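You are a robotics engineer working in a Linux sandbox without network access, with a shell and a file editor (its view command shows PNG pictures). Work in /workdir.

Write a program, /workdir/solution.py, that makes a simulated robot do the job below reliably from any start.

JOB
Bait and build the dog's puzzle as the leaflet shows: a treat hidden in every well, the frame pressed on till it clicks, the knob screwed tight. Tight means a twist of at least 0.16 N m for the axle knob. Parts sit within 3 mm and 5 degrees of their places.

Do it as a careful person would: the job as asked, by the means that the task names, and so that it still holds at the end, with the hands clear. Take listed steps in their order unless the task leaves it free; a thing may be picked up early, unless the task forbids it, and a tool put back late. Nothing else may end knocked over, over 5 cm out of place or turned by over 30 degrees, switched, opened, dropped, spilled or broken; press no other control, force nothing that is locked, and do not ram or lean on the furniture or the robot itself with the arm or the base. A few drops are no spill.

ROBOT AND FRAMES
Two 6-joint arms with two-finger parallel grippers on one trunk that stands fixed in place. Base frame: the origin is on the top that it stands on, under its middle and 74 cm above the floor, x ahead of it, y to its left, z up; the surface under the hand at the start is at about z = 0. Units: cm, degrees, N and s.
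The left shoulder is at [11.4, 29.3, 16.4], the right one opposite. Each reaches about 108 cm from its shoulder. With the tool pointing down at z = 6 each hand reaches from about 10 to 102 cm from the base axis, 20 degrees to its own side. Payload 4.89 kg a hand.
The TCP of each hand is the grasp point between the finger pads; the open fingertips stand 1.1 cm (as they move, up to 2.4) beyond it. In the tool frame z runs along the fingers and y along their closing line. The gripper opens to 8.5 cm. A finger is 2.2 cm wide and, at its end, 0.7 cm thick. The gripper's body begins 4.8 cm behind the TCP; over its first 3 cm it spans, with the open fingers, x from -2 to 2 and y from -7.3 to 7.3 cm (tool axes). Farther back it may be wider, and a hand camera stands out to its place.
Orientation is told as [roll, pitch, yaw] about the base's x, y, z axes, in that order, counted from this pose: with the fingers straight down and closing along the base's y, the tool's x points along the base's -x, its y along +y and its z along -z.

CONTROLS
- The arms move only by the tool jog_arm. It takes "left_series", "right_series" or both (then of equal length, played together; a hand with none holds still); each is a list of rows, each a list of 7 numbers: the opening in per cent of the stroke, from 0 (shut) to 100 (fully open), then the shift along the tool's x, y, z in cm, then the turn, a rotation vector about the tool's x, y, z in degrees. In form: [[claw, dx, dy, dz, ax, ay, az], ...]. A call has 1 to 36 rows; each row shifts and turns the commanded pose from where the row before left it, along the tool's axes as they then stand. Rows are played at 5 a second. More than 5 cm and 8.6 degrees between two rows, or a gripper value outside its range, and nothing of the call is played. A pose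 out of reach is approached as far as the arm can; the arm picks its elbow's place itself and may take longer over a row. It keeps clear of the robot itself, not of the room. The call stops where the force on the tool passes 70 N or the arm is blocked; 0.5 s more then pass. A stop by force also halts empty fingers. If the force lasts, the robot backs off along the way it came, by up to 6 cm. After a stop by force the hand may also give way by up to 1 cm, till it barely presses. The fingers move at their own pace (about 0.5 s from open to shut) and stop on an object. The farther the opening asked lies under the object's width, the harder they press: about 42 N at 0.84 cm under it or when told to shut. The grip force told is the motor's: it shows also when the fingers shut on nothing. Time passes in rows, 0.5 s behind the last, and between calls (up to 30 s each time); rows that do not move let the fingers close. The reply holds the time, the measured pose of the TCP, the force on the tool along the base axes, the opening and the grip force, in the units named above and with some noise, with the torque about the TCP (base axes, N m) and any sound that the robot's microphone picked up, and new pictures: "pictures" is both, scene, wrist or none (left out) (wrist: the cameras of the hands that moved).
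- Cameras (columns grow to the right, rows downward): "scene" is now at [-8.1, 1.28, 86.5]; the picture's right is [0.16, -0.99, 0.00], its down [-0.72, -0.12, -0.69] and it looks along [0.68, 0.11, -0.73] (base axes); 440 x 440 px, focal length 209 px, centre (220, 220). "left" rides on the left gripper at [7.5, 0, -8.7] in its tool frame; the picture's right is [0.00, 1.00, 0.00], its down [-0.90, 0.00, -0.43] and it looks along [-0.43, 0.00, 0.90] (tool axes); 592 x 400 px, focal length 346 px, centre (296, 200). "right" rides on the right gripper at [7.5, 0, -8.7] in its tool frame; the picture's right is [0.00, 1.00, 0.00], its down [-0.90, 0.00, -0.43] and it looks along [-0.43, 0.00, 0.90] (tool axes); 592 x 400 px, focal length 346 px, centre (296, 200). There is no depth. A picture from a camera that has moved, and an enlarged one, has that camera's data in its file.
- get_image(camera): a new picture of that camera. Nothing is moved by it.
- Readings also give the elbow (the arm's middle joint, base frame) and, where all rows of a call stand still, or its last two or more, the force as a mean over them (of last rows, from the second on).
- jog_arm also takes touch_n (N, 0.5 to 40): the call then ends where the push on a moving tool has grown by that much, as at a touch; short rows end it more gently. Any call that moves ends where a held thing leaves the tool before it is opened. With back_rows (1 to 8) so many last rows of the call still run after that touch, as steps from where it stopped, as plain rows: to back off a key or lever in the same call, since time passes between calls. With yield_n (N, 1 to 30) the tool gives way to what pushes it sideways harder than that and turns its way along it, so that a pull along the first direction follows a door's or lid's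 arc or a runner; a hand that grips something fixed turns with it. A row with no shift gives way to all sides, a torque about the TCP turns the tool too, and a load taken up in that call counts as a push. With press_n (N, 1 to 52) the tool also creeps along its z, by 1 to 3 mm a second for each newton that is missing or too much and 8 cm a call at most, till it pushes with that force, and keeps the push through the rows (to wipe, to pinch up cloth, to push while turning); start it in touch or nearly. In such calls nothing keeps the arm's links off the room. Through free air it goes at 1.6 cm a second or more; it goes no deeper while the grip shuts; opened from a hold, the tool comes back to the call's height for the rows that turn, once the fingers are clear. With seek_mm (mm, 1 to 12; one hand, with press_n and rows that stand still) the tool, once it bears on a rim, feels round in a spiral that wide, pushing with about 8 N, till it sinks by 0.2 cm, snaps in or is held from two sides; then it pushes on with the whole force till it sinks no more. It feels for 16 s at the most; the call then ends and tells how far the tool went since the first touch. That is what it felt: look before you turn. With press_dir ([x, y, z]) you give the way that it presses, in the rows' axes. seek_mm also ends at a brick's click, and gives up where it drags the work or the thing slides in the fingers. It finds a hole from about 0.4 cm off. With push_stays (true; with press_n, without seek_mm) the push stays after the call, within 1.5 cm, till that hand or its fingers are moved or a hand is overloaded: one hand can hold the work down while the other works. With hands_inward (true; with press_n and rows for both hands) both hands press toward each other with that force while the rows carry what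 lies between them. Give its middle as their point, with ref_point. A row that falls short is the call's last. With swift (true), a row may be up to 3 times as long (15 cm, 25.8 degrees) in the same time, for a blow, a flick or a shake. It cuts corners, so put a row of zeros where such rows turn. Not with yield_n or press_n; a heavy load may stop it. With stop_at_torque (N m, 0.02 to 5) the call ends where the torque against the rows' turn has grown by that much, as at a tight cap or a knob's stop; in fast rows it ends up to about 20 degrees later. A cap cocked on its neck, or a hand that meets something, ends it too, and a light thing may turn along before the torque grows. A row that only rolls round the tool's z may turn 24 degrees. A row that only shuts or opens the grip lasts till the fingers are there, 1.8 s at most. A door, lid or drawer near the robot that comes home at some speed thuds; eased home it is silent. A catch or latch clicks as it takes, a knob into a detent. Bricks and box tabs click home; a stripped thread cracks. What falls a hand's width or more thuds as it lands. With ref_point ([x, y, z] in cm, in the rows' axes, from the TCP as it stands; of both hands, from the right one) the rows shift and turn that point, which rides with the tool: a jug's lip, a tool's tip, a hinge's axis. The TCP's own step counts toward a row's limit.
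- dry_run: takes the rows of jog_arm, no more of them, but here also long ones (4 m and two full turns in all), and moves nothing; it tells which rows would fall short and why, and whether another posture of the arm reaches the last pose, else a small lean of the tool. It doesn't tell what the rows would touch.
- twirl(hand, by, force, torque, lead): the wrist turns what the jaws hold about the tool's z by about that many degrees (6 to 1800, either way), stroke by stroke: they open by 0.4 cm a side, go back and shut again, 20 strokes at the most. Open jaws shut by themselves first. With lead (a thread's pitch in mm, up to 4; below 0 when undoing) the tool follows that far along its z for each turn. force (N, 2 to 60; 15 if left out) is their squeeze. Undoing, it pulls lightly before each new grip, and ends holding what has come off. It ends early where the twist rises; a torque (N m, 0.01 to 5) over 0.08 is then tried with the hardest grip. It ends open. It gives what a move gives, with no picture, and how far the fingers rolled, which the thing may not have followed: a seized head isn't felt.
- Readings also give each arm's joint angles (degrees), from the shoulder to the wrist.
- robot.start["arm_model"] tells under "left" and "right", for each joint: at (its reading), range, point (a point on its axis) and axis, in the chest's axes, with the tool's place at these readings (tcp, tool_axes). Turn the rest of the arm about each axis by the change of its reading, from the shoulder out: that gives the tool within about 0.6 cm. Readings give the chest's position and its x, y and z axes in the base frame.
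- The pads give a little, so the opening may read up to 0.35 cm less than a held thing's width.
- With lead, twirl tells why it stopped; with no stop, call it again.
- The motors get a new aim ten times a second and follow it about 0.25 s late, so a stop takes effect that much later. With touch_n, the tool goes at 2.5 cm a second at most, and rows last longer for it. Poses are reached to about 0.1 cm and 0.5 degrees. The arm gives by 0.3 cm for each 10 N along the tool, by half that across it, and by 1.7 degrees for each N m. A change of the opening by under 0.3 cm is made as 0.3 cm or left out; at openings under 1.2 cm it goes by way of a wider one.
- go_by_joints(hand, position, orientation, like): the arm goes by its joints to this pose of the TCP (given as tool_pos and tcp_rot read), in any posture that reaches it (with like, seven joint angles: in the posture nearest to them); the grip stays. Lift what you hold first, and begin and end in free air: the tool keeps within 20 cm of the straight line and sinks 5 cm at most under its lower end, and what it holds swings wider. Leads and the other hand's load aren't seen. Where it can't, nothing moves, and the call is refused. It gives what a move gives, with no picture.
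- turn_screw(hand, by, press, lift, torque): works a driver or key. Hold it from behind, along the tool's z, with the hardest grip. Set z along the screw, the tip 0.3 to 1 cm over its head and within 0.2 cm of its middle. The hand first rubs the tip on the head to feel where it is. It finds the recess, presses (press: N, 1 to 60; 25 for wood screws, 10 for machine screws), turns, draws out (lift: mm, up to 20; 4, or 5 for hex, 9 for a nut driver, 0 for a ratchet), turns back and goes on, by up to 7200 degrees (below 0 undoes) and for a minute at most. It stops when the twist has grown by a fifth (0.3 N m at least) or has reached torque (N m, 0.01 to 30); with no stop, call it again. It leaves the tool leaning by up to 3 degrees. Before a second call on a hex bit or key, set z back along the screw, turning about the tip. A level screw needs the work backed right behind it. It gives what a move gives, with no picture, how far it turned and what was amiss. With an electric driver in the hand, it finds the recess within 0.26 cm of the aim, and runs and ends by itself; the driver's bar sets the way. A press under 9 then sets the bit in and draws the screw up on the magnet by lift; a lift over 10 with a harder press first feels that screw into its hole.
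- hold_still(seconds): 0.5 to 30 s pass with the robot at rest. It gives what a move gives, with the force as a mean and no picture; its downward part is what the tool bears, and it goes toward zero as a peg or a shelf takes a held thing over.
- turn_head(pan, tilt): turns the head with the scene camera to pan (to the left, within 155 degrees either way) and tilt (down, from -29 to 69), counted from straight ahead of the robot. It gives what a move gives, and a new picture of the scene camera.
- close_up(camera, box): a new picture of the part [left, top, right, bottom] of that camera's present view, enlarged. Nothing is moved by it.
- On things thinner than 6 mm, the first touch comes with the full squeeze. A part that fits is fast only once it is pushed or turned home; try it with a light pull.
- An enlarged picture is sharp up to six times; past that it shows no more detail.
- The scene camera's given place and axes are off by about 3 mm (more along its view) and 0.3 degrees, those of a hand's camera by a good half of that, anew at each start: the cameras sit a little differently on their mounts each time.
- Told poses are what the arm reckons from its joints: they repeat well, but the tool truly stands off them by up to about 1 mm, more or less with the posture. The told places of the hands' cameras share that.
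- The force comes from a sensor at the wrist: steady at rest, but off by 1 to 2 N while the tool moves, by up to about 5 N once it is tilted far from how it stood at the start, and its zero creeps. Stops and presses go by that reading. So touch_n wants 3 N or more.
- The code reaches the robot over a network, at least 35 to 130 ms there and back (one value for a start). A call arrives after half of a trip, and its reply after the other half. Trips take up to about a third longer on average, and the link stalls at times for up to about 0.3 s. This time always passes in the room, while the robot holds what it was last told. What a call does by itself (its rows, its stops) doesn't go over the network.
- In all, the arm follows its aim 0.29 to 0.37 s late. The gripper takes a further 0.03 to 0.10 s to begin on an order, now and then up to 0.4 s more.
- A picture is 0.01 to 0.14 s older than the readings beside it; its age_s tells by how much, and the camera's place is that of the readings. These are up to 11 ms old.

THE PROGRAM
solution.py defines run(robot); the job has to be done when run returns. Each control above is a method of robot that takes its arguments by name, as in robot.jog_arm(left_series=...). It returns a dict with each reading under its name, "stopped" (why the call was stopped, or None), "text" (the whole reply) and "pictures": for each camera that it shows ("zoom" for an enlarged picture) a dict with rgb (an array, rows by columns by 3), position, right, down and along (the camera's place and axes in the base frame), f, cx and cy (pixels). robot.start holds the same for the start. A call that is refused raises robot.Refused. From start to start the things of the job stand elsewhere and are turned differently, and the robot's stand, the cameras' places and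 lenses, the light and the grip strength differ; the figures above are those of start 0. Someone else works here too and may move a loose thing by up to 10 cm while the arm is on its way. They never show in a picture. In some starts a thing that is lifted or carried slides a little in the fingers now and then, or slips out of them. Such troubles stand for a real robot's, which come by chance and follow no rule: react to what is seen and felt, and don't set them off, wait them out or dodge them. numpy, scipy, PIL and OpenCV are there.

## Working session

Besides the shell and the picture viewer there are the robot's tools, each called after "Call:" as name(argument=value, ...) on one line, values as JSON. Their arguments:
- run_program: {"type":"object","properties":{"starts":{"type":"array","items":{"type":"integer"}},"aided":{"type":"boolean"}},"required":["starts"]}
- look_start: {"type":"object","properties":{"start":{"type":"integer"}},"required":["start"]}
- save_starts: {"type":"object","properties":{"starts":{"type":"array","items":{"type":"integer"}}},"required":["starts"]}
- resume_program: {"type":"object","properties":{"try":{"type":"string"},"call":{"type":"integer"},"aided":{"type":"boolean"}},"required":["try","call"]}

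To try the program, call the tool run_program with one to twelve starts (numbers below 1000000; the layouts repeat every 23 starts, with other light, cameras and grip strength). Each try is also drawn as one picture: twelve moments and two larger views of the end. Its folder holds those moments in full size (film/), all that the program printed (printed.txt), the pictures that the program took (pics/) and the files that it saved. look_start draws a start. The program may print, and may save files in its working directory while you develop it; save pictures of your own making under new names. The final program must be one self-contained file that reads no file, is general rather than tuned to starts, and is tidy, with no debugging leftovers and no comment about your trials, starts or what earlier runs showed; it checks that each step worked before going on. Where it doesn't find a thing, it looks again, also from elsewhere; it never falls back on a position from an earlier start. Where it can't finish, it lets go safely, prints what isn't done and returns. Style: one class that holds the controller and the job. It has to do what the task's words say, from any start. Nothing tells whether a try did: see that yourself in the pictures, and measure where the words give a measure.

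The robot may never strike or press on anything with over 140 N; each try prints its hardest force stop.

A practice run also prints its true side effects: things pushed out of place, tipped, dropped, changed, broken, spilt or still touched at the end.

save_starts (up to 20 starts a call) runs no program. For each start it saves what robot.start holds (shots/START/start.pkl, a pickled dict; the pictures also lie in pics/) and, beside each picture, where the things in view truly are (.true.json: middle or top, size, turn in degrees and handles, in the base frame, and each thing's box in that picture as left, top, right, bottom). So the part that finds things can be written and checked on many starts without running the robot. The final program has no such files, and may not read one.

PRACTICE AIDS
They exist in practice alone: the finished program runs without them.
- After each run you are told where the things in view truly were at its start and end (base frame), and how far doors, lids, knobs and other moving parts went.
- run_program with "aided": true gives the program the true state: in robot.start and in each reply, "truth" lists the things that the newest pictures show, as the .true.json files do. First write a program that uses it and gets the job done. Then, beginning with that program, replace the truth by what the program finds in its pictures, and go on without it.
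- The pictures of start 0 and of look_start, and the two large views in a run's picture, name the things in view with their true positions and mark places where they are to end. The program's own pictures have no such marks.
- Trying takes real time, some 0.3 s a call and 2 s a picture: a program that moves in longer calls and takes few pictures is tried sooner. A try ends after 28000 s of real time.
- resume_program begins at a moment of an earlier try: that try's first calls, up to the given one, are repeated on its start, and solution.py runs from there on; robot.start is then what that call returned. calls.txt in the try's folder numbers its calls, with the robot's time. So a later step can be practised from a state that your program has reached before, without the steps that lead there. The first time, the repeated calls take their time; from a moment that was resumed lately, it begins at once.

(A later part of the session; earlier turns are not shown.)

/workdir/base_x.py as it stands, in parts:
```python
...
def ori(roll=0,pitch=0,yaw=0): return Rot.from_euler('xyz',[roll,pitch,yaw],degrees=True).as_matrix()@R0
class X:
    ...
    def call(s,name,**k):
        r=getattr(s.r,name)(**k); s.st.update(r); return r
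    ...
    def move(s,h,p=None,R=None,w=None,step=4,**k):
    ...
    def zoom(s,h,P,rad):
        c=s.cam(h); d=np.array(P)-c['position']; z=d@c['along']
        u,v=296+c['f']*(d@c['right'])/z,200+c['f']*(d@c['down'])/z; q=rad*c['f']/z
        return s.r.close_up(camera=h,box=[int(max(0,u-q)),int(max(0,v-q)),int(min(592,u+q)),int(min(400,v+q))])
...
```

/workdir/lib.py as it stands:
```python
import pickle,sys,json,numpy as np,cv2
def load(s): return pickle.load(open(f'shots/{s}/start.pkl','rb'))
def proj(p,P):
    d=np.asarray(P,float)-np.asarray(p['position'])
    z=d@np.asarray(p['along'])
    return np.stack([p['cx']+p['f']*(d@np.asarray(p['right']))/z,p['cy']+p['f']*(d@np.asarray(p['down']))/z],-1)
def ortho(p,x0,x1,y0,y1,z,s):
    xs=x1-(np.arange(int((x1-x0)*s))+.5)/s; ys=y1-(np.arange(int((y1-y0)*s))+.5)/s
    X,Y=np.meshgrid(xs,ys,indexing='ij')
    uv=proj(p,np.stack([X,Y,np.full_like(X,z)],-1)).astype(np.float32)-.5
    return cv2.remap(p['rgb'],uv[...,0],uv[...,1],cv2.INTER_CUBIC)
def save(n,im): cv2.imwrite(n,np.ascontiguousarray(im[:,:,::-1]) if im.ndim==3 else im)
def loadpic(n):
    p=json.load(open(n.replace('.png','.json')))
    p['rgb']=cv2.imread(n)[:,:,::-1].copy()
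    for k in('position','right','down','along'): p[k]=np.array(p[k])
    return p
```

```bash
cd /workdir
python3 - <<'E'
from meas import *
import collections
np.set_printoptions(suppress=True,precision=2,linewidth=150)
C=collections.defaultdict(list)
for k in range(23):
    d=load(k); T={}
    for h in('scene','left','right'):
        for t in json.load(open(f'shots/{k}/pics/000_{h}.true.json'))['things']: T[tuple(t['centre'])]=t
    pin=[t for t in T.values() if t['name']=='lock pin']
    B=np.array(pin[0]['centre'])+[-5.5,23.5,-5.1] if pin else np.array([50,-2,0.])
    for h in('scene','left','right'):
        p=d['pictures'][h]; im=cv2.blur(p['rgb'],(3,3) if h!='scene' else (1,1)).astype(float)+8
        def col(P):
            uv=proj(p,np.atleast_2d(P)); ok=(uv[:,0]>2)&(uv[:,1]>2)&(uv[:,0]<im.shape[1]-2)&(uv[:,1]<(245 if h!='scene' else 400))
            return np.log(im[uv[ok,1].astype(int),uv[ok,0].astype(int)])
        g=lambda x,y,z:B+np.array([(a,b,z) for a in np.arange(*x,1.) for b in np.arange(*y,1.)])
        m=np.median(col(np.r_[g((-12,19),(16,42),1),g((-12,19),(-42,-16),1)]),0)
        def add(n,P):
            for c in col(P)-m: C[h=='scene',n].append([c[0]-c[1],c[1]-c[2],c.max()])
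        C[h=='scene','matabs'].append([m[0]-m[1],m[1]-m[2],np.exp(m[1])])
        add('table',np.r_[g((22.6,23.5),(-30,30),0),g((-10,22),(47,52),0),g((-17,-16),(-20,20),0)]); add('base',g((-8,8),(-6,-4),3.2)); add('mat',g((11,18),(-10,10),1)); add('floor',g((26,30),(-10,10),0))
        add('holder',B+[4.2,-23.5,2.3]);add('well',B+[2,-9,2.5]); add('frame',B+[12.2,-30,1.9])
        for t in T.values():
            c=np.array(t['centre']); n=t['name']
            if 'swivel' in n: a=np.radians(t['yaw']); c=c+[1.2*np.cos(a),1.2*np.sin(a),t['size'][2]/2]; n+=str(int(t is list(T.values())[0]))
            if 'ring' in n: c=c+[0,1,.3]
            if 'pin' in n: c=c+[0,0,3]
            add(n+('T' if t['tilt']>20 else ''),c+[0,0,.3*('treat' in n)])
for k in sorted(C):
    a=np.percentile(C[k],[3,50,97],axis=0).T; print(k,len(C[k]),*a)
E
```

```text
(False, 'axle knob') 1 [0.02 0.02 0.02] [-0. -0. -0.] [0.18 0.18 0.18]
(False, 'base') 772 [-0.03  0.05  0.08] [0.04 0.09 0.16] [0.68 0.82 1.09]
(False, 'floor') 404 [0.05 0.36 0.46] [0.06 0.54 0.61] [0.14 0.56 0.73]
(False, 'frame') 22 [-0.63 -0.48 -0.4 ] [-0.01  0.    0.02] [0.4  0.45 0.52]
(False, 'hiding cone') 39 [-0.45 -0.36 -0.24] [-0.45 -0.38 -0.27] [-0.32  0.43  0.6 ]
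(False, 'hiding coneT') 4 [-0.44 -0.33 -0.18] [-0.44 -0.38 -0.29] [0.12 0.45 0.74]
(False, 'holder') 20 [0.23 0.31 0.41] [0.25 0.33 0.57] [-0.48 -0.08  0.46]
(False, 'lock pin') 22 [0.65 0.82 1.  ] [0.02 0.06 0.1 ] [0.51 0.64 0.7 ]
(False, 'mat') 3670 [-0.03  0.01  0.05] [-0.03  0.    0.04] [-0.19 -0.05  0.22]
(False, 'matabs') 46 [-0.04  0.01  0.07] [0.01 0.06 0.13] [ 73.52  96.   125.65]
(False, 'puzzle slider') 37 [0.27 0.35 0.45] [-0.63 -0.53 -0.42] [-0.15  0.31  0.51]
(False, 'round dog treat') 85 [0.34 0.4  0.46] [0.63 0.67 0.73] [0.47 0.6  0.72]
(False, 'round dog treatT') 11 [0.32 0.42 0.46] [0.64 0.73 0.81] [0.35 0.52 0.65]
(False, 'slider frame') 1 [0.03 0.03 0.03] [-0.03 -0.03 -0.03] [-0.01 -0.01 -0.01]
(False, 'spacer ring') 12 [-0.04  0.03  0.1 ] [-0.04 -0.02  0.13] [0.29 0.84 0.97]
(False, 'spacer ringT') 3 [0.02 0.04 0.07] [0.05 0.08 0.08] [0.44 0.54 0.59]
(False, 'swivel cup0') 7 [0.04 0.11 0.16] [0.33 0.65 0.79] [0.77 0.84 0.91]
(False, 'swivel cup1') 5 [0.21 0.29 0.33] [0.16 0.2  0.42] [0.77 0.82 0.92]
(False, 'swivel lid0') 8 [-0.43 -0.37 -0.26] [0.28 0.4  0.45] [0.34 0.43 0.65]
(False, 'table') 3273 [0.08 0.15 0.26] [0.22 0.34 0.47] [0.65 0.82 0.96]
(False, 'well') 24 [0.07 0.13 0.16] [0.14 0.2  0.23] [-0.12  0.08  0.32]
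(True, 'axle knob') 1 [0.04 0.04 0.04] [0.01 0.01 0.01] [-0.22 -0.22 -0.22]
(True, 'base') 736 [0.01 0.04 0.07] [0.04 0.09 0.12] [0.7  0.81 0.91]
(True, 'floor') 1840 [0.29 0.4  0.51] [0.33 0.47 0.66] [-0.19  0.53  0.7 ]
(True, 'frame') 23 [-0.56 -0.42 -0.35] [-0.04 -0.01  0.02] [-0.    0.39  0.56]
(True, 'hiding cone') 63 [-0.52 -0.32 -0.17] [-0.5  -0.41 -0.26] [-0.47 -0.07  0.34]
(True, 'hiding coneT') 5 [-0.37 -0.2  -0.18] [-0.45 -0.33 -0.28] [-0.06  0.3   0.52]
(True, 'holder') 23 [0.07 0.34 0.53] [0.08 0.52 1.23] [-0.84 -0.35  0.21]
(True, 'lock pin') 22 [0.33 0.79 1.23] [-0.03  0.05  0.27] [0.13 0.42 0.64]
(True, 'mat') 3220 [-0.02  0.01  0.06] [-0.03 -0.    0.14] [-0.19  0.03  0.88]
(True, 'matabs') 23 [-0.04  0.02  0.07] [0.03 0.08 0.13] [ 87.66  99.   117.  ]
(True, 'puzzle slider') 46 [0.08 0.37 1.29] [-1.42 -0.56  0.01] [-0.98 -0.07  0.42]
(True, 'round dog treat') 127 [0.1  0.32 0.42] [0.1  0.39 0.64] [-0.57  0.53  0.69]
(True, 'round dog treatT') 15 [0.26 0.4  0.71] [0.39 0.75 1.69] [-0.36  0.25  0.66]
(True, 'slider frame') 1 [-0.04 -0.04 -0.04] [-0.03 -0.03 -0.03] [-0.03 -0.03 -0.03]
(True, 'spacer ring') 16 [-0.05  0.02  0.1 ] [-0.08  0.    0.15] [-0.01  0.84  1.05]
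(True, 'spacer ringT') 3 [-0.    0.01  0.03] [0.02 0.03 0.03] [0.35 0.8  0.81]
(True, 'swivel cup0') 23 [0.03 0.1  0.14] [0.61 0.82 0.96] [0.78 0.87 1.  ]
(True, 'swivel cup1') 23 [0.04 0.33 0.44] [0.04 0.36 0.5 ] [0.66 0.88 1.  ]
(True, 'swivel lid0') 23 [-0.48 -0.43 -0.33] [0.33 0.44 0.49] [0.34 0.46 0.55]
(True, 'table') 5980 [0.04 0.17 0.25] [0.03 0.35 0.45] [-0.7   0.74  0.89]
(True, 'well') 23 [0.1  0.14 0.22] [0.21 0.28 0.47] [-0.42 -0.17 -0.02]
```

```bash
cd /workdir; cat base_x.py > solution.py; cat >> solution.py <<'E'
import json,io,contextlib,time,pickle
def run(robot):
  with contextlib.redirect_stdout(open('log.txt','w',buffering=1)):
    x=X(robot); D={'cal':[],'parts':[],'scene':[]}; T={}
    def keep(r,cam):
        for t in r['truth']: T[tuple(t['centre'])]=t
        p=r['pictures'][cam]; p['read']={k:v for k,v in x.st.items() if k.startswith(('left','right'))}; return p
    x.move('left',[42,62,32],ori()); x.move('right',[42,-55,32],ori())
    p=keep(robot.get_image(camera='scene'),'scene'); D['scene'].append(p)
    def proj(P):
        d=np.array(P)-p['position']; z=d@p['along']
        return np.array([p['cx']+p['f']*(d@p['right'])/z,p['cy']+p['f']*(d@p['down'])/z])
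    pin=[t for t in T.values() if t['name']=='lock pin']
    B=np.array(pin[0]['centre'])+[-5.5,23.5,-5.1]
    for dy in (34,0,-34):
        uv=np.array([proj(B+[a,dy+b,0]) for a in(-26,26) for b in (-22,22)])
        D['scene'].append(keep(robot.close_up(camera='scene',box=[int(v) for v in (*uv.min(0),*uv.max(0))]),'zoom'))
    robot.turn_head(pan=0,tilt=-25)
    for h,sg in(('right',-1),('left',1)):
        for yaw,z,dy in ((0,30,30),(0,26,0),(-90,22,0),(0,14,4),(90,22,0)):
            x.move(h,B+[0,dy*sg,z],ori(0,0,yaw)); r=x.call('jog_arm',**{h+'_series':[[100,0,0,0,0,0,0]]},pictures='wrist'); D['cal'].append((h,keep(r,h)))
        seen=set()
        for t in list(T.values()):
            c=np.array(t['centre'])
            if (c[1]-B[1]+10)*sg<0 or max(t['size'])>18.5 or c[2]<0 or abs(c[1]-B[1])>55 or c[0]>75: continue
            if t['foot_top_z'][0]>.9 and t['name'] in seen and 'cup' not in t['name']: continue
            seen.add(t['name'])
            x.move(h,[c[0],c[1],17],ori()); r=x.call('jog_arm',**{h+'_series':[[100,0,0,0,0,0,0]]},pictures='wrist')
            v=[keep(r,h),keep(x.zoom(h,c,max(t['size'])/2+1.2),'zoom')]
            x.move(h,[c[0],c[1],max(10,t['foot_top_z'][1]+4)],ori()); x.call('hold_still',seconds=.5)
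            v.append(keep(x.zoom(h,c,max(t['size'])/2+1.2),'zoom'))
            D['parts'].append((h,t,v))
            x.move(h,[c[0],c[1],17],ori())
        x.move(h,[45,B[1]+sg*40,32],ori())
    D['T']=T;D['B']=B
    pickle.dump(D,open('data.pkl','wb'))
E
```

```text
(no output)
```

Call:
run_program(starts=[1,3,14,19,21,12], aided=true)

```text
start 1: the program ran to its end; ended at 120 s after 106 calls; force stops 0; side effects: none; picture: runs/009_start1/film.png
truly, at the start (base frame, cm): swivel cup middle [42.1, -35.1, 2.0], turned -104.0 degrees; swivel cup middle [43.8, -27.5, 2.0], turned 90.0 degrees; swivel lid middle [45.7, -18.5, 1.5], turned 66.0 degrees; lock pin middle [55.5, -20.5, 5.1], turned 90.0 degrees; puzzle slider middle [49.7, 28.6, 2.4], turned -151.0 degrees; puzzle slider middle [36.8, 28.3, 2.4], turned 37.0 degrees; hiding cone middle [34.9, 8.9, 3.0], turned 95.0 degrees; hiding cone middle [37.6, 35.9, 3.3], turned -58.0 degrees; hiding cone middle [43.0, 43.8, 3.3], turned -169.0 degrees; round dog treat middle [49.2, 47.2, 1.3], turned 180.0 degrees; round dog treat middle [57.5, 29.0, 1.6], turned 90.0 degrees; round dog treat middle [57.2, 35.0, 1.6], turned 90.0 degrees; round dog treat middle [35.1, 43.8, 1.1], turned 113.0 degrees; round dog treat middle [63.8, 29.3, 1.6], turned 90.0 degrees; round dog treat middle [69.8, 43.4, 1.6], turned -71.0 degrees; round dog treat middle [64.1, 41.3, 1.6], turned 90.0 degrees
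truly, at the end (base frame, cm): swivel cup middle [42.1, -35.1, 2.0], turned -104.0 degrees; swivel cup middle [43.8, -27.5, 2.0], turned 90.0 degrees; swivel lid middle [45.7, -18.5, 1.5], turned 66.0 degrees; spacer ring middle [46.3, -42.1, 0.4], turned 106.0 degrees; lock pin middle [55.5, -20.5, 5.1], turned 90.0 degrees; puzzle slider middle [49.7, 28.6, 2.4], turned -151.0 degrees; round dog treat middle [49.2, 47.2, 1.3], turned 180.0 degrees; round dog treat middle [57.5, 29.0, 1.6], turned 90.0 degrees; round dog treat middle [57.2, 35.0, 1.6], turned 90.0 degrees; round dog treat middle [58.4, 46.6, 1.3], turned 173.0 degrees; round dog treat middle [63.8, 29.3, 1.6], turned 90.0 degrees; round dog treat middle [69.8, 43.4, 1.6], turned -71.0 degrees; round dog treat middle [64.1, 41.3, 1.6], turned 90.0 degrees; axle knob middle [59.9, -41.3, 1.3], turned 121.0 degrees; slider frame middle [64.5, -27.0, 1.5], turned 180.0 degrees

start 3: the program ran to its end; ended at 99 s after 85 calls; force stops 0; side effects: none; picture: runs/009_start3/film.png
truly, at the start (base frame, cm): swivel cup middle [46.8, -37.6, 1.5], turned 110.0 degrees; swivel cup middle [42.1, -22.3, 2.0], turned 105.0 degrees; swivel lid middle [43.8, -14.5, 1.5], turned 90.0 degrees; spacer ring middle [62.0, -34.4, 1.4], turned 87.0 degrees; lock pin middle [55.5, -15.5, 5.1], turned 90.0 degrees; puzzle slider middle [34.5, 34.9, 2.0], turned -175.0 degrees; puzzle slider middle [51.2, 47.6, 2.4], turned 81.0 degrees; hiding cone middle [34.7, 21.3, 2.9], turned 72.0 degrees; hiding cone middle [41.0, 37.2, 3.3], turned 90.0 degrees; hiding cone middle [42.5, 43.6, 3.3], turned -24.0 degrees; round dog treat middle [48.3, 29.8, 1.6], turned -86.0 degrees; round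 dog treat middle [51.5, 36.3, 1.6], turned 79.0 degrees; round dog treat middle [49.3, 41.9, 1.6], turned 117.0 degrees; round dog treat middle [57.8, 46.0, 1.6], turned 90.0 degrees; round dog treat middle [69.9, 29.4, 1.6], turned 4.0 degrees; round dog treat middle [63.8, 34.3, 1.6], turned 90.0 degrees
truly, at the end (base frame, cm): swivel cup middle [46.8, -37.6, 1.5], turned 110.0 degrees; swivel cup middle [42.1, -22.3, 2.0], turned 105.0 degrees; swivel lid middle [43.8, -14.5, 1.5], turned 90.0 degrees; spacer ring middle [62.0, -34.4, 1.4], turned 87.0 degrees; lock pin middle [55.5, -15.5, 5.1], turned 90.0 degrees; puzzle slider middle [51.2, 47.6, 2.4], turned 81.0 degrees; hiding cone middle [41.0, 37.2, 3.3], turned 90.0 degrees; hiding cone middle [42.5, 43.6, 3.3], turned -24.0 degrees; round dog treat middle [48.3, 29.8, 1.6], turned -86.0 degrees; round dog treat middle [51.5, 36.3, 1.6], turned 79.0 degrees; round dog treat middle [49.3, 41.9, 1.6], turned 117.0 degrees; round dog treat middle [57.8, 46.0, 1.6], turned 90.0 degrees; round dog treat middle [69.9, 29.4, 1.6], turned 4.0 degrees; round dog treat middle [63.8, 34.3, 1.6], turned 90.0 degrees; round dog treat middle [64.4, 40.3, 1.6], turned 90.0 degrees; round dog treat middle [65.5, 49.2, 1.6], turned 14.0 degrees

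start 14: the program ran to its end; ended at 132 s after 127 calls; force stops 0; side effects: none; picture: runs/009_start14/film.png
truly, at the start (base frame, cm): swivel cup middle [49.2, -36.1, 1.8], turned -172.0 degrees; swivel cup middle [43.8, -22.5, 2.0], turned 90.0 degrees; swivel lid middle [43.8, -14.5, 1.5], turned 90.0 degrees; lock pin middle [55.5, -15.5, 5.1], turned 90.0 degrees; puzzle slider middle [49.5, 32.0, 2.4], turned 90.0 degrees; puzzle slider middle [49.5, 41.5, 2.4], turned 90.0 degrees; hiding cone middle [41.0, 29.0, 3.3], turned 90.0 degrees; hiding cone middle [42.7, 39.1, 3.3], turned -176.0 degrees; hiding cone middle [41.0, 45.4, 3.3], turned 90.0 degrees; round dog treat middle [57.8, 28.0, 1.6], turned 90.0 degrees; round dog treat middle [57.5, 34.0, 1.6], turned 90.0 degrees; round dog treat middle [34.7, 34.2, 1.3], turned 93.0 degrees; round dog treat middle [49.4, 49.2, 1.6], turned -138.0 degrees; round dog treat middle [65.7, 28.4, 1.6], turned -115.0 degrees; round dog treat middle [63.8, 34.3, 1.6], turned 90.0 degrees; round dog treat middle [35.4, 49.0, 1.3], turned 142.0 degrees
truly, at the end (base frame, cm): swivel cup middle [49.2, -36.1, 1.8], turned -173.0 degrees; swivel cup middle [43.8, -22.5, 2.0], turned 90.0 degrees; swivel lid middle [43.8, -14.5, 1.5], turned 90.0 degrees; spacer ring middle [35.4, -23.6, 1.0], turned 152.0 degrees; lock pin middle [55.5, -15.5, 5.1], turned 90.0 degrees; puzzle slider middle [49.6, 32.0, 2.4], turned 90.0 degrees; puzzle slider middle [49.6, 41.5, 2.4], turned 90.0 degrees; hiding cone middle [41.1, 29.0, 3.3], turned 90.0 degrees; hiding cone middle [42.8, 39.1, 3.3], turned -176.0 degrees; hiding cone middle [41.1, 45.4, 3.3], turned 90.0 degrees; round dog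 treat middle [57.9, 28.0, 1.6], turned 90.0 degrees; round dog treat middle [57.6, 34.0, 1.6], turned 90.0 degrees; round dog treat middle [35.5, 33.7, 1.3], turned 91.0 degrees; round dog treat middle [63.9, 34.3, 1.6], turned 90.0 degrees; round dog treat middle [35.5, 49.0, 1.2], turned 143.0 degrees; round dog treat middle [63.2, 48.3, 1.6], turned 68.0 degrees

start 19: the program ran to its end; ended at 114 s after 99 calls; force stops 0; side effects: none; picture: runs/009_start19/film.png
truly, at the start (base frame, cm): swivel cup middle [37.9, -46.0, 1.9], turned -178.0 degrees; swivel cup middle [43.8, -32.5, 2.0], turned 90.0 degrees; swivel lid middle [46.8, -25.2, 1.5], turned -97.0 degrees; spacer ring middle [55.6, -45.6, 1.1], turned 162.0 degrees; lock pin middle [55.5, -25.5, 5.1], turned 90.0 degrees; puzzle slider middle [49.5, 22.0, 2.4], turned 90.0 degrees; puzzle slider middle [48.0, 29.2, 2.4], turned -14.0 degrees; hiding cone middle [41.8, 21.2, 3.3], turned -69.0 degrees; hiding cone middle [39.3, 29.2, 3.3], turned -28.0 degrees; hiding cone middle [40.9, 38.2, 3.3], turned -107.0 degrees; round dog treat middle [50.7, 15.9, 1.6], turned 52.0 degrees; round dog treat middle [57.5, 24.0, 1.6], turned 90.0 degrees; round dog treat middle [57.2, 30.0, 1.6], turned 90.0 degrees; round dog treat middle [55.1, 38.8, 1.6], turned -178.0 degrees; round dog treat middle [70.9, -2.5, 1.1], turned -118.0 degrees; round dog treat middle [63.8, 24.3, 1.6], turned 90.0 degrees
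truly, at the end (base frame, cm): swivel cup middle [37.9, -46.0, 1.9], turned -178.0 degrees; swivel cup middle [43.8, -32.5, 2.0], turned 90.0 degrees; swivel lid middle [46.8, -25.2, 1.5], turned -97.0 degrees; spacer ring middle [55.6, -45.6, 1.1], turned 162.0 degrees; lock pin middle [55.5, -25.5, 5.1], turned 90.0 degrees; round dog treat middle [70.9, -2.5, 1.1], turned -118.0 degrees; axle knob middle [61.8, -44.2, 2.1], turned 8.0 degrees; slider frame middle [64.5, -32.0, 1.5], turned 180.0 degrees

start 21: the program ran to its end; ended at 121 s after 99 calls; force stops 0; side effects: none; picture: runs/009_start21/film.png
truly, at the start (base frame, cm): swivel cup middle [45.9, -35.6, 1.9], turned -11.0 degrees; swivel cup middle [60.8, -37.4, 1.0], turned 87.0 degrees; swivel lid middle [43.8, -14.5, 1.5], turned 90.0 degrees; spacer ring middle [36.8, -28.1, 1.4], turned -108.0 degrees; lock pin middle [55.5, -15.5, 5.1], turned 90.0 degrees; puzzle slider middle [34.3, 35.6, 2.0], turned 98.0 degrees; puzzle slider middle [49.5, 41.5, 2.4], turned 90.0 degrees; hiding cone middle [41.0, 29.0, 3.3], turned 90.0 degrees; hiding cone middle [49.0, 32.2, 3.3], turned 52.0 degrees; round dog treat middle [68.3, 8.1, 1.6], turned 82.0 degrees; round dog treat middle [42.2, 37.8, 1.6], turned 93.0 degrees; round dog treat middle [57.8, 46.0, 1.6], turned 90.0 degrees; round dog treat middle [57.9, 28.7, 1.6], turned 64.0 degrees; round dog treat middle [63.8, 34.3, 1.6], turned 90.0 degrees; round dog treat middle [64.4, 40.3, 1.6], turned 90.0 degrees; round dog treat middle [66.5, 49.2, 1.6], turned -85.0 degrees
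truly, at the end (base frame, cm): swivel cup middle [45.9, -35.6, 1.9], turned -11.0 degrees; swivel cup middle [60.8, -37.4, 1.0], turned 87.0 degrees; swivel lid middle [43.8, -14.5, 1.5], turned 90.0 degrees; spacer ring middle [36.8, -28.1, 1.4], turned -108.0 degrees; lock pin middle [55.5, -15.5, 5.1], turned 90.0 degrees; round dog treat middle [68.3, 8.1, 1.6], turned 82.0 degrees; axle knob middle [51.9, -24.8, 2.1], turned 84.0 degrees; slider frame middle [64.5, -22.0, 1.5], turned 180.0 degrees

start 12: the program ran to its end; ended at 113 s after 92 calls; force stops 0; side effects: none; picture: runs/009_start12/film.png
truly, at the start (base frame, cm): swivel cup middle [42.6, -36.6, 1.7], turned -49.0 degrees; swivel cup middle [43.8, -22.5, 2.0], turned 90.0 degrees; swivel lid middle [43.4, -14.6, 1.5], turned -87.0 degrees; spacer ring middle [32.3, -14.8, 0.4], turned -119.0 degrees; lock pin middle [55.5, -15.5, 5.1], turned 90.0 degrees; puzzle slider middle [48.7, 48.2, 2.4], turned 175.0 degrees; puzzle slider middle [38.7, 36.3, 2.4], turned -70.0 degrees; hiding cone middle [42.8, 28.2, 3.3], turned -52.0 degrees; hiding cone middle [33.8, 43.2, 2.8], turned -105.0 degrees; hiding cone middle [41.0, 45.4, 3.3], turned 90.0 degrees; round dog treat middle [50.6, 26.7, 1.6], turned -98.0 degrees; round dog treat middle [57.5, 34.0, 1.6], turned 90.0 degrees; round dog treat middle [50.4, 32.4, 1.6], turned -19.0 degrees; round dog treat middle [55.2, 48.5, 1.6], turned -17.0 degrees; round dog treat middle [63.0, 7.5, 1.6], turned 2.0 degrees; round dog treat middle [69.3, 48.1, 1.6], turned -148.0 degrees
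truly, at the end (base frame, cm): swivel cup middle [42.6, -36.6, 1.7], turned -49.0 degrees; swivel cup middle [43.8, -22.5, 2.0], turned 90.0 degrees; swivel lid middle [43.4, -14.6, 1.5], turned -87.0 degrees; lock pin middle [55.5, -15.5, 5.1], turned 90.0 degrees; puzzle slider middle [48.7, 48.2, 2.4], turned 175.0 degrees; puzzle slider middle [38.7, 36.3, 2.4], turned -70.0 degrees; hiding cone middle [42.8, 28.2, 3.3], turned -52.0 degrees; hiding cone middle [41.0, 45.4, 3.3], turned 90.0 degrees; round dog treat middle [50.6, 26.7, 1.6], turned -98.0 degrees; round dog treat middle [57.5, 34.0, 1.6], turned 90.0 degrees; round dog treat middle [50.4, 32.4, 1.6], turned -19.0 degrees; round dog treat middle [55.2, 48.5, 1.6], turned -17.0 degrees; round dog treat middle [63.0, 7.5, 1.6], turned 2.0 degrees; round dog treat middle [69.3, 48.1, 1.6], turned -148.0 degrees; round dog treat middle [48.7, 41.6, 1.6], turned 132.0 degrees; axle knob middle [54.1, -34.1, 2.1], turned 9.0 degrees
```

```bash
cd /workdir; ls -la --time-style=full-iso runs/009*/data.pkl; grep -hv "None$" runs/009*/log.txt | cut -c1-250
```

```text
-rw-r--r-- 1 agent agent 32916365 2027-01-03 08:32:43.514630624 +0000 runs/009_start1/data.pkl
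-rw-r--r-- 1 agent agent 28648667 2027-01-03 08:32:18.402629706 +0000 runs/009_start12/data.pkl
-rw-r--r-- 1 agent agent 39318362 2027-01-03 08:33:06.694631471 +0000 runs/009_start14/data.pkl
-rw-r--r-- 1 agent agent 30782701 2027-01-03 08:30:38.330626048 +0000 runs/009_start19/data.pkl
-rw-r--r-- 1 agent agent 30782705 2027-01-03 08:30:56.062626696 +0000 runs/009_start21/data.pkl
-rw-r--r-- 1 agent agent 26514765 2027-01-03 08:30:29.802625737 +0000 runs/009_start3/data.pkl
left [42. 62. 32.] -> [38.52, 45.28, 33.61] [-0.4, 0.0, 0.0] [0.9, 0.1, -0.3] 8.52 0.2 stopped in row 6 (left hand): the arm was blocked (upper arm on something outside); the commanded pose is now the measured one
```

```bash
cd /workdir; python3 - <<'E'
from meas import *
rows=[]
for s in (14,1,12):
    D=pickle.load(open(f'runs/009_start{s}/data.pkl','rb'))
    rows.append(np.hstack([ortho(p,-5,42,-25,62,0,9) for p in (load(s)['pictures']['scene'],D['scene'][0])]))
save('pics/z.png',np.vstack(rows))
E
```

```text
(no output)
```

View /workdir/pics/z.png

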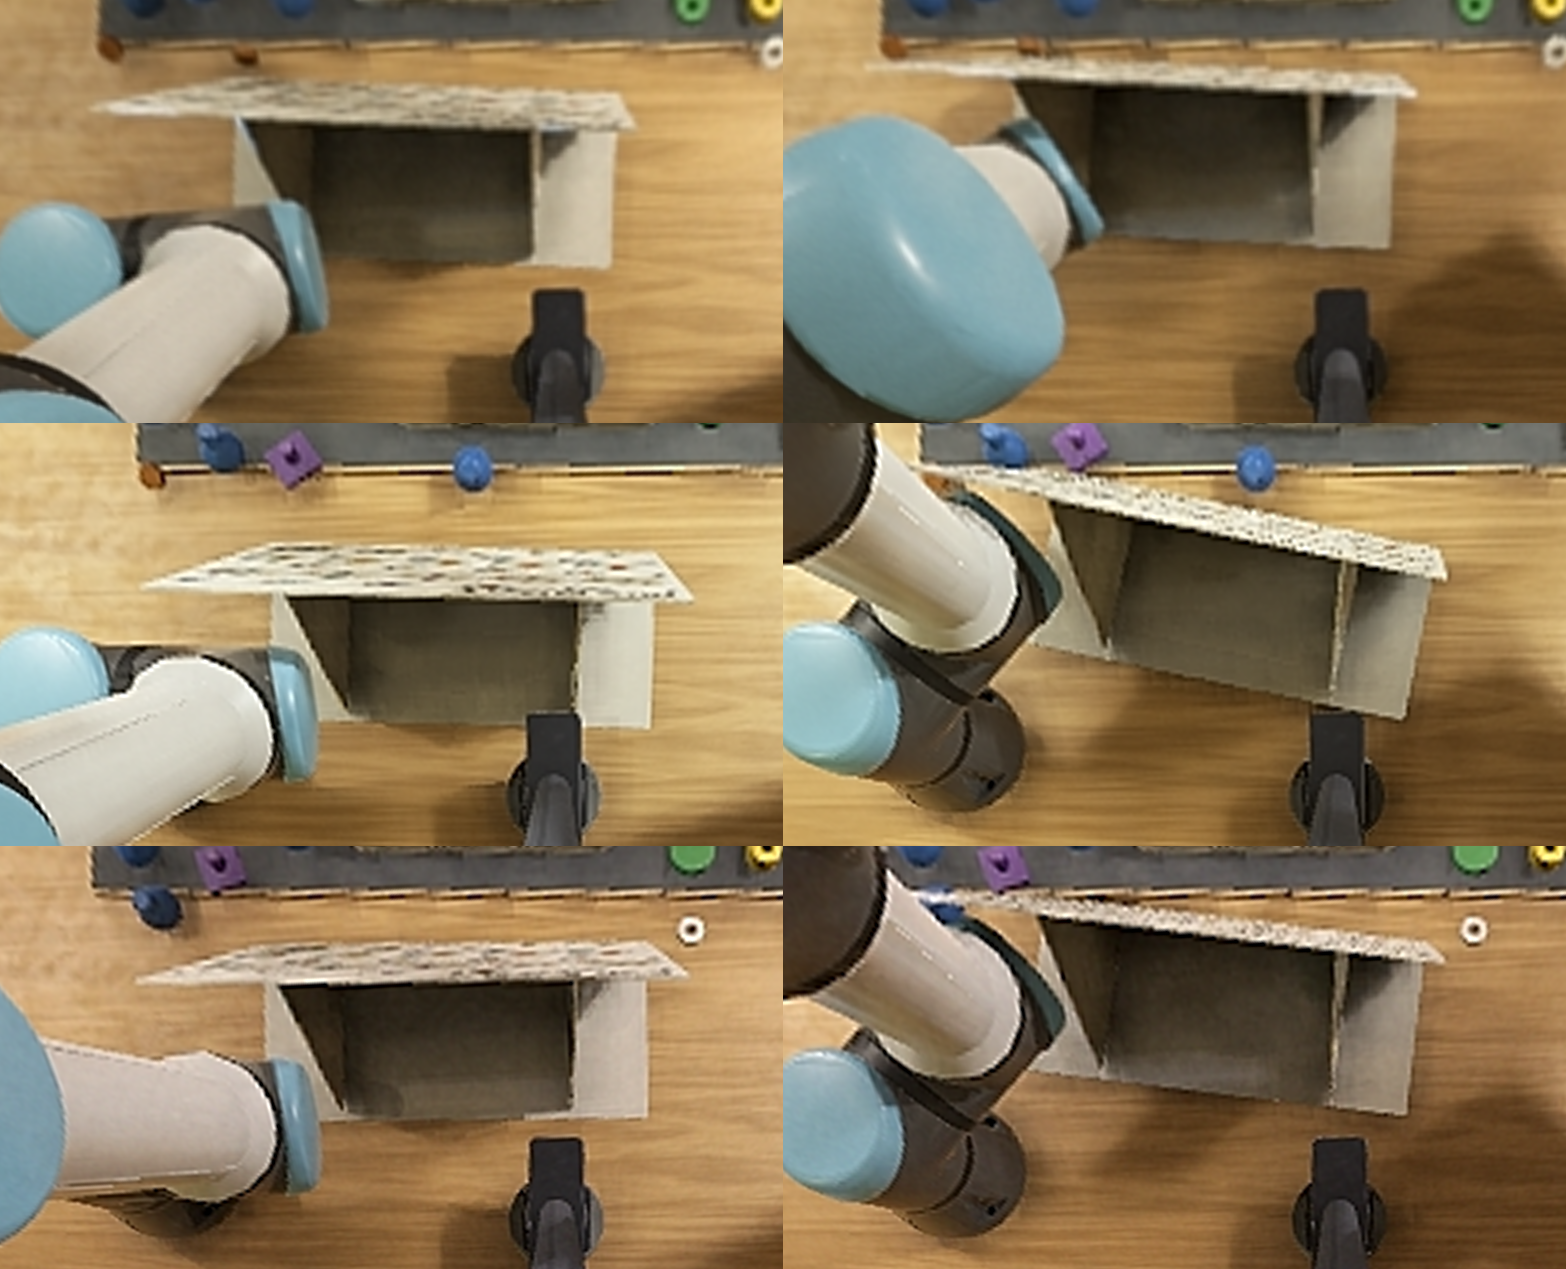

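```bash
cd /workdir
python3 - <<'E'
from meas import *
ims=[];sc=[]
for s in (1,3,12,14,19,21):
    D=pickle.load(open(f'runs/009_start{s}/data.pkl','rb'))
    if s in(19,): sc=[cv2.resize(p['rgb'],(512,512)) for p in D['scene'][1:]]
    for h,t,v in D['parts']:
        if t['foot_top_z'][0]<.9 or 'knob' in t['name']:
            im=cv2.resize(v[1]['rgb'][:,96:496],(192,192),interpolation=cv2.INTER_AREA); cv2.putText(im,f"{s} t{t['tilt']}",(2,12),0,.45,(255,0,0)); ims.append(im)
while len(ims)%8: ims.append(ims[0]*0)
save('pics/z.png',np.vstack([np.hstack(ims[i:i+8]) for i in range(0,len(ims),8)]+[np.hstack(sc)]))
E
```

```text
(no output)
```

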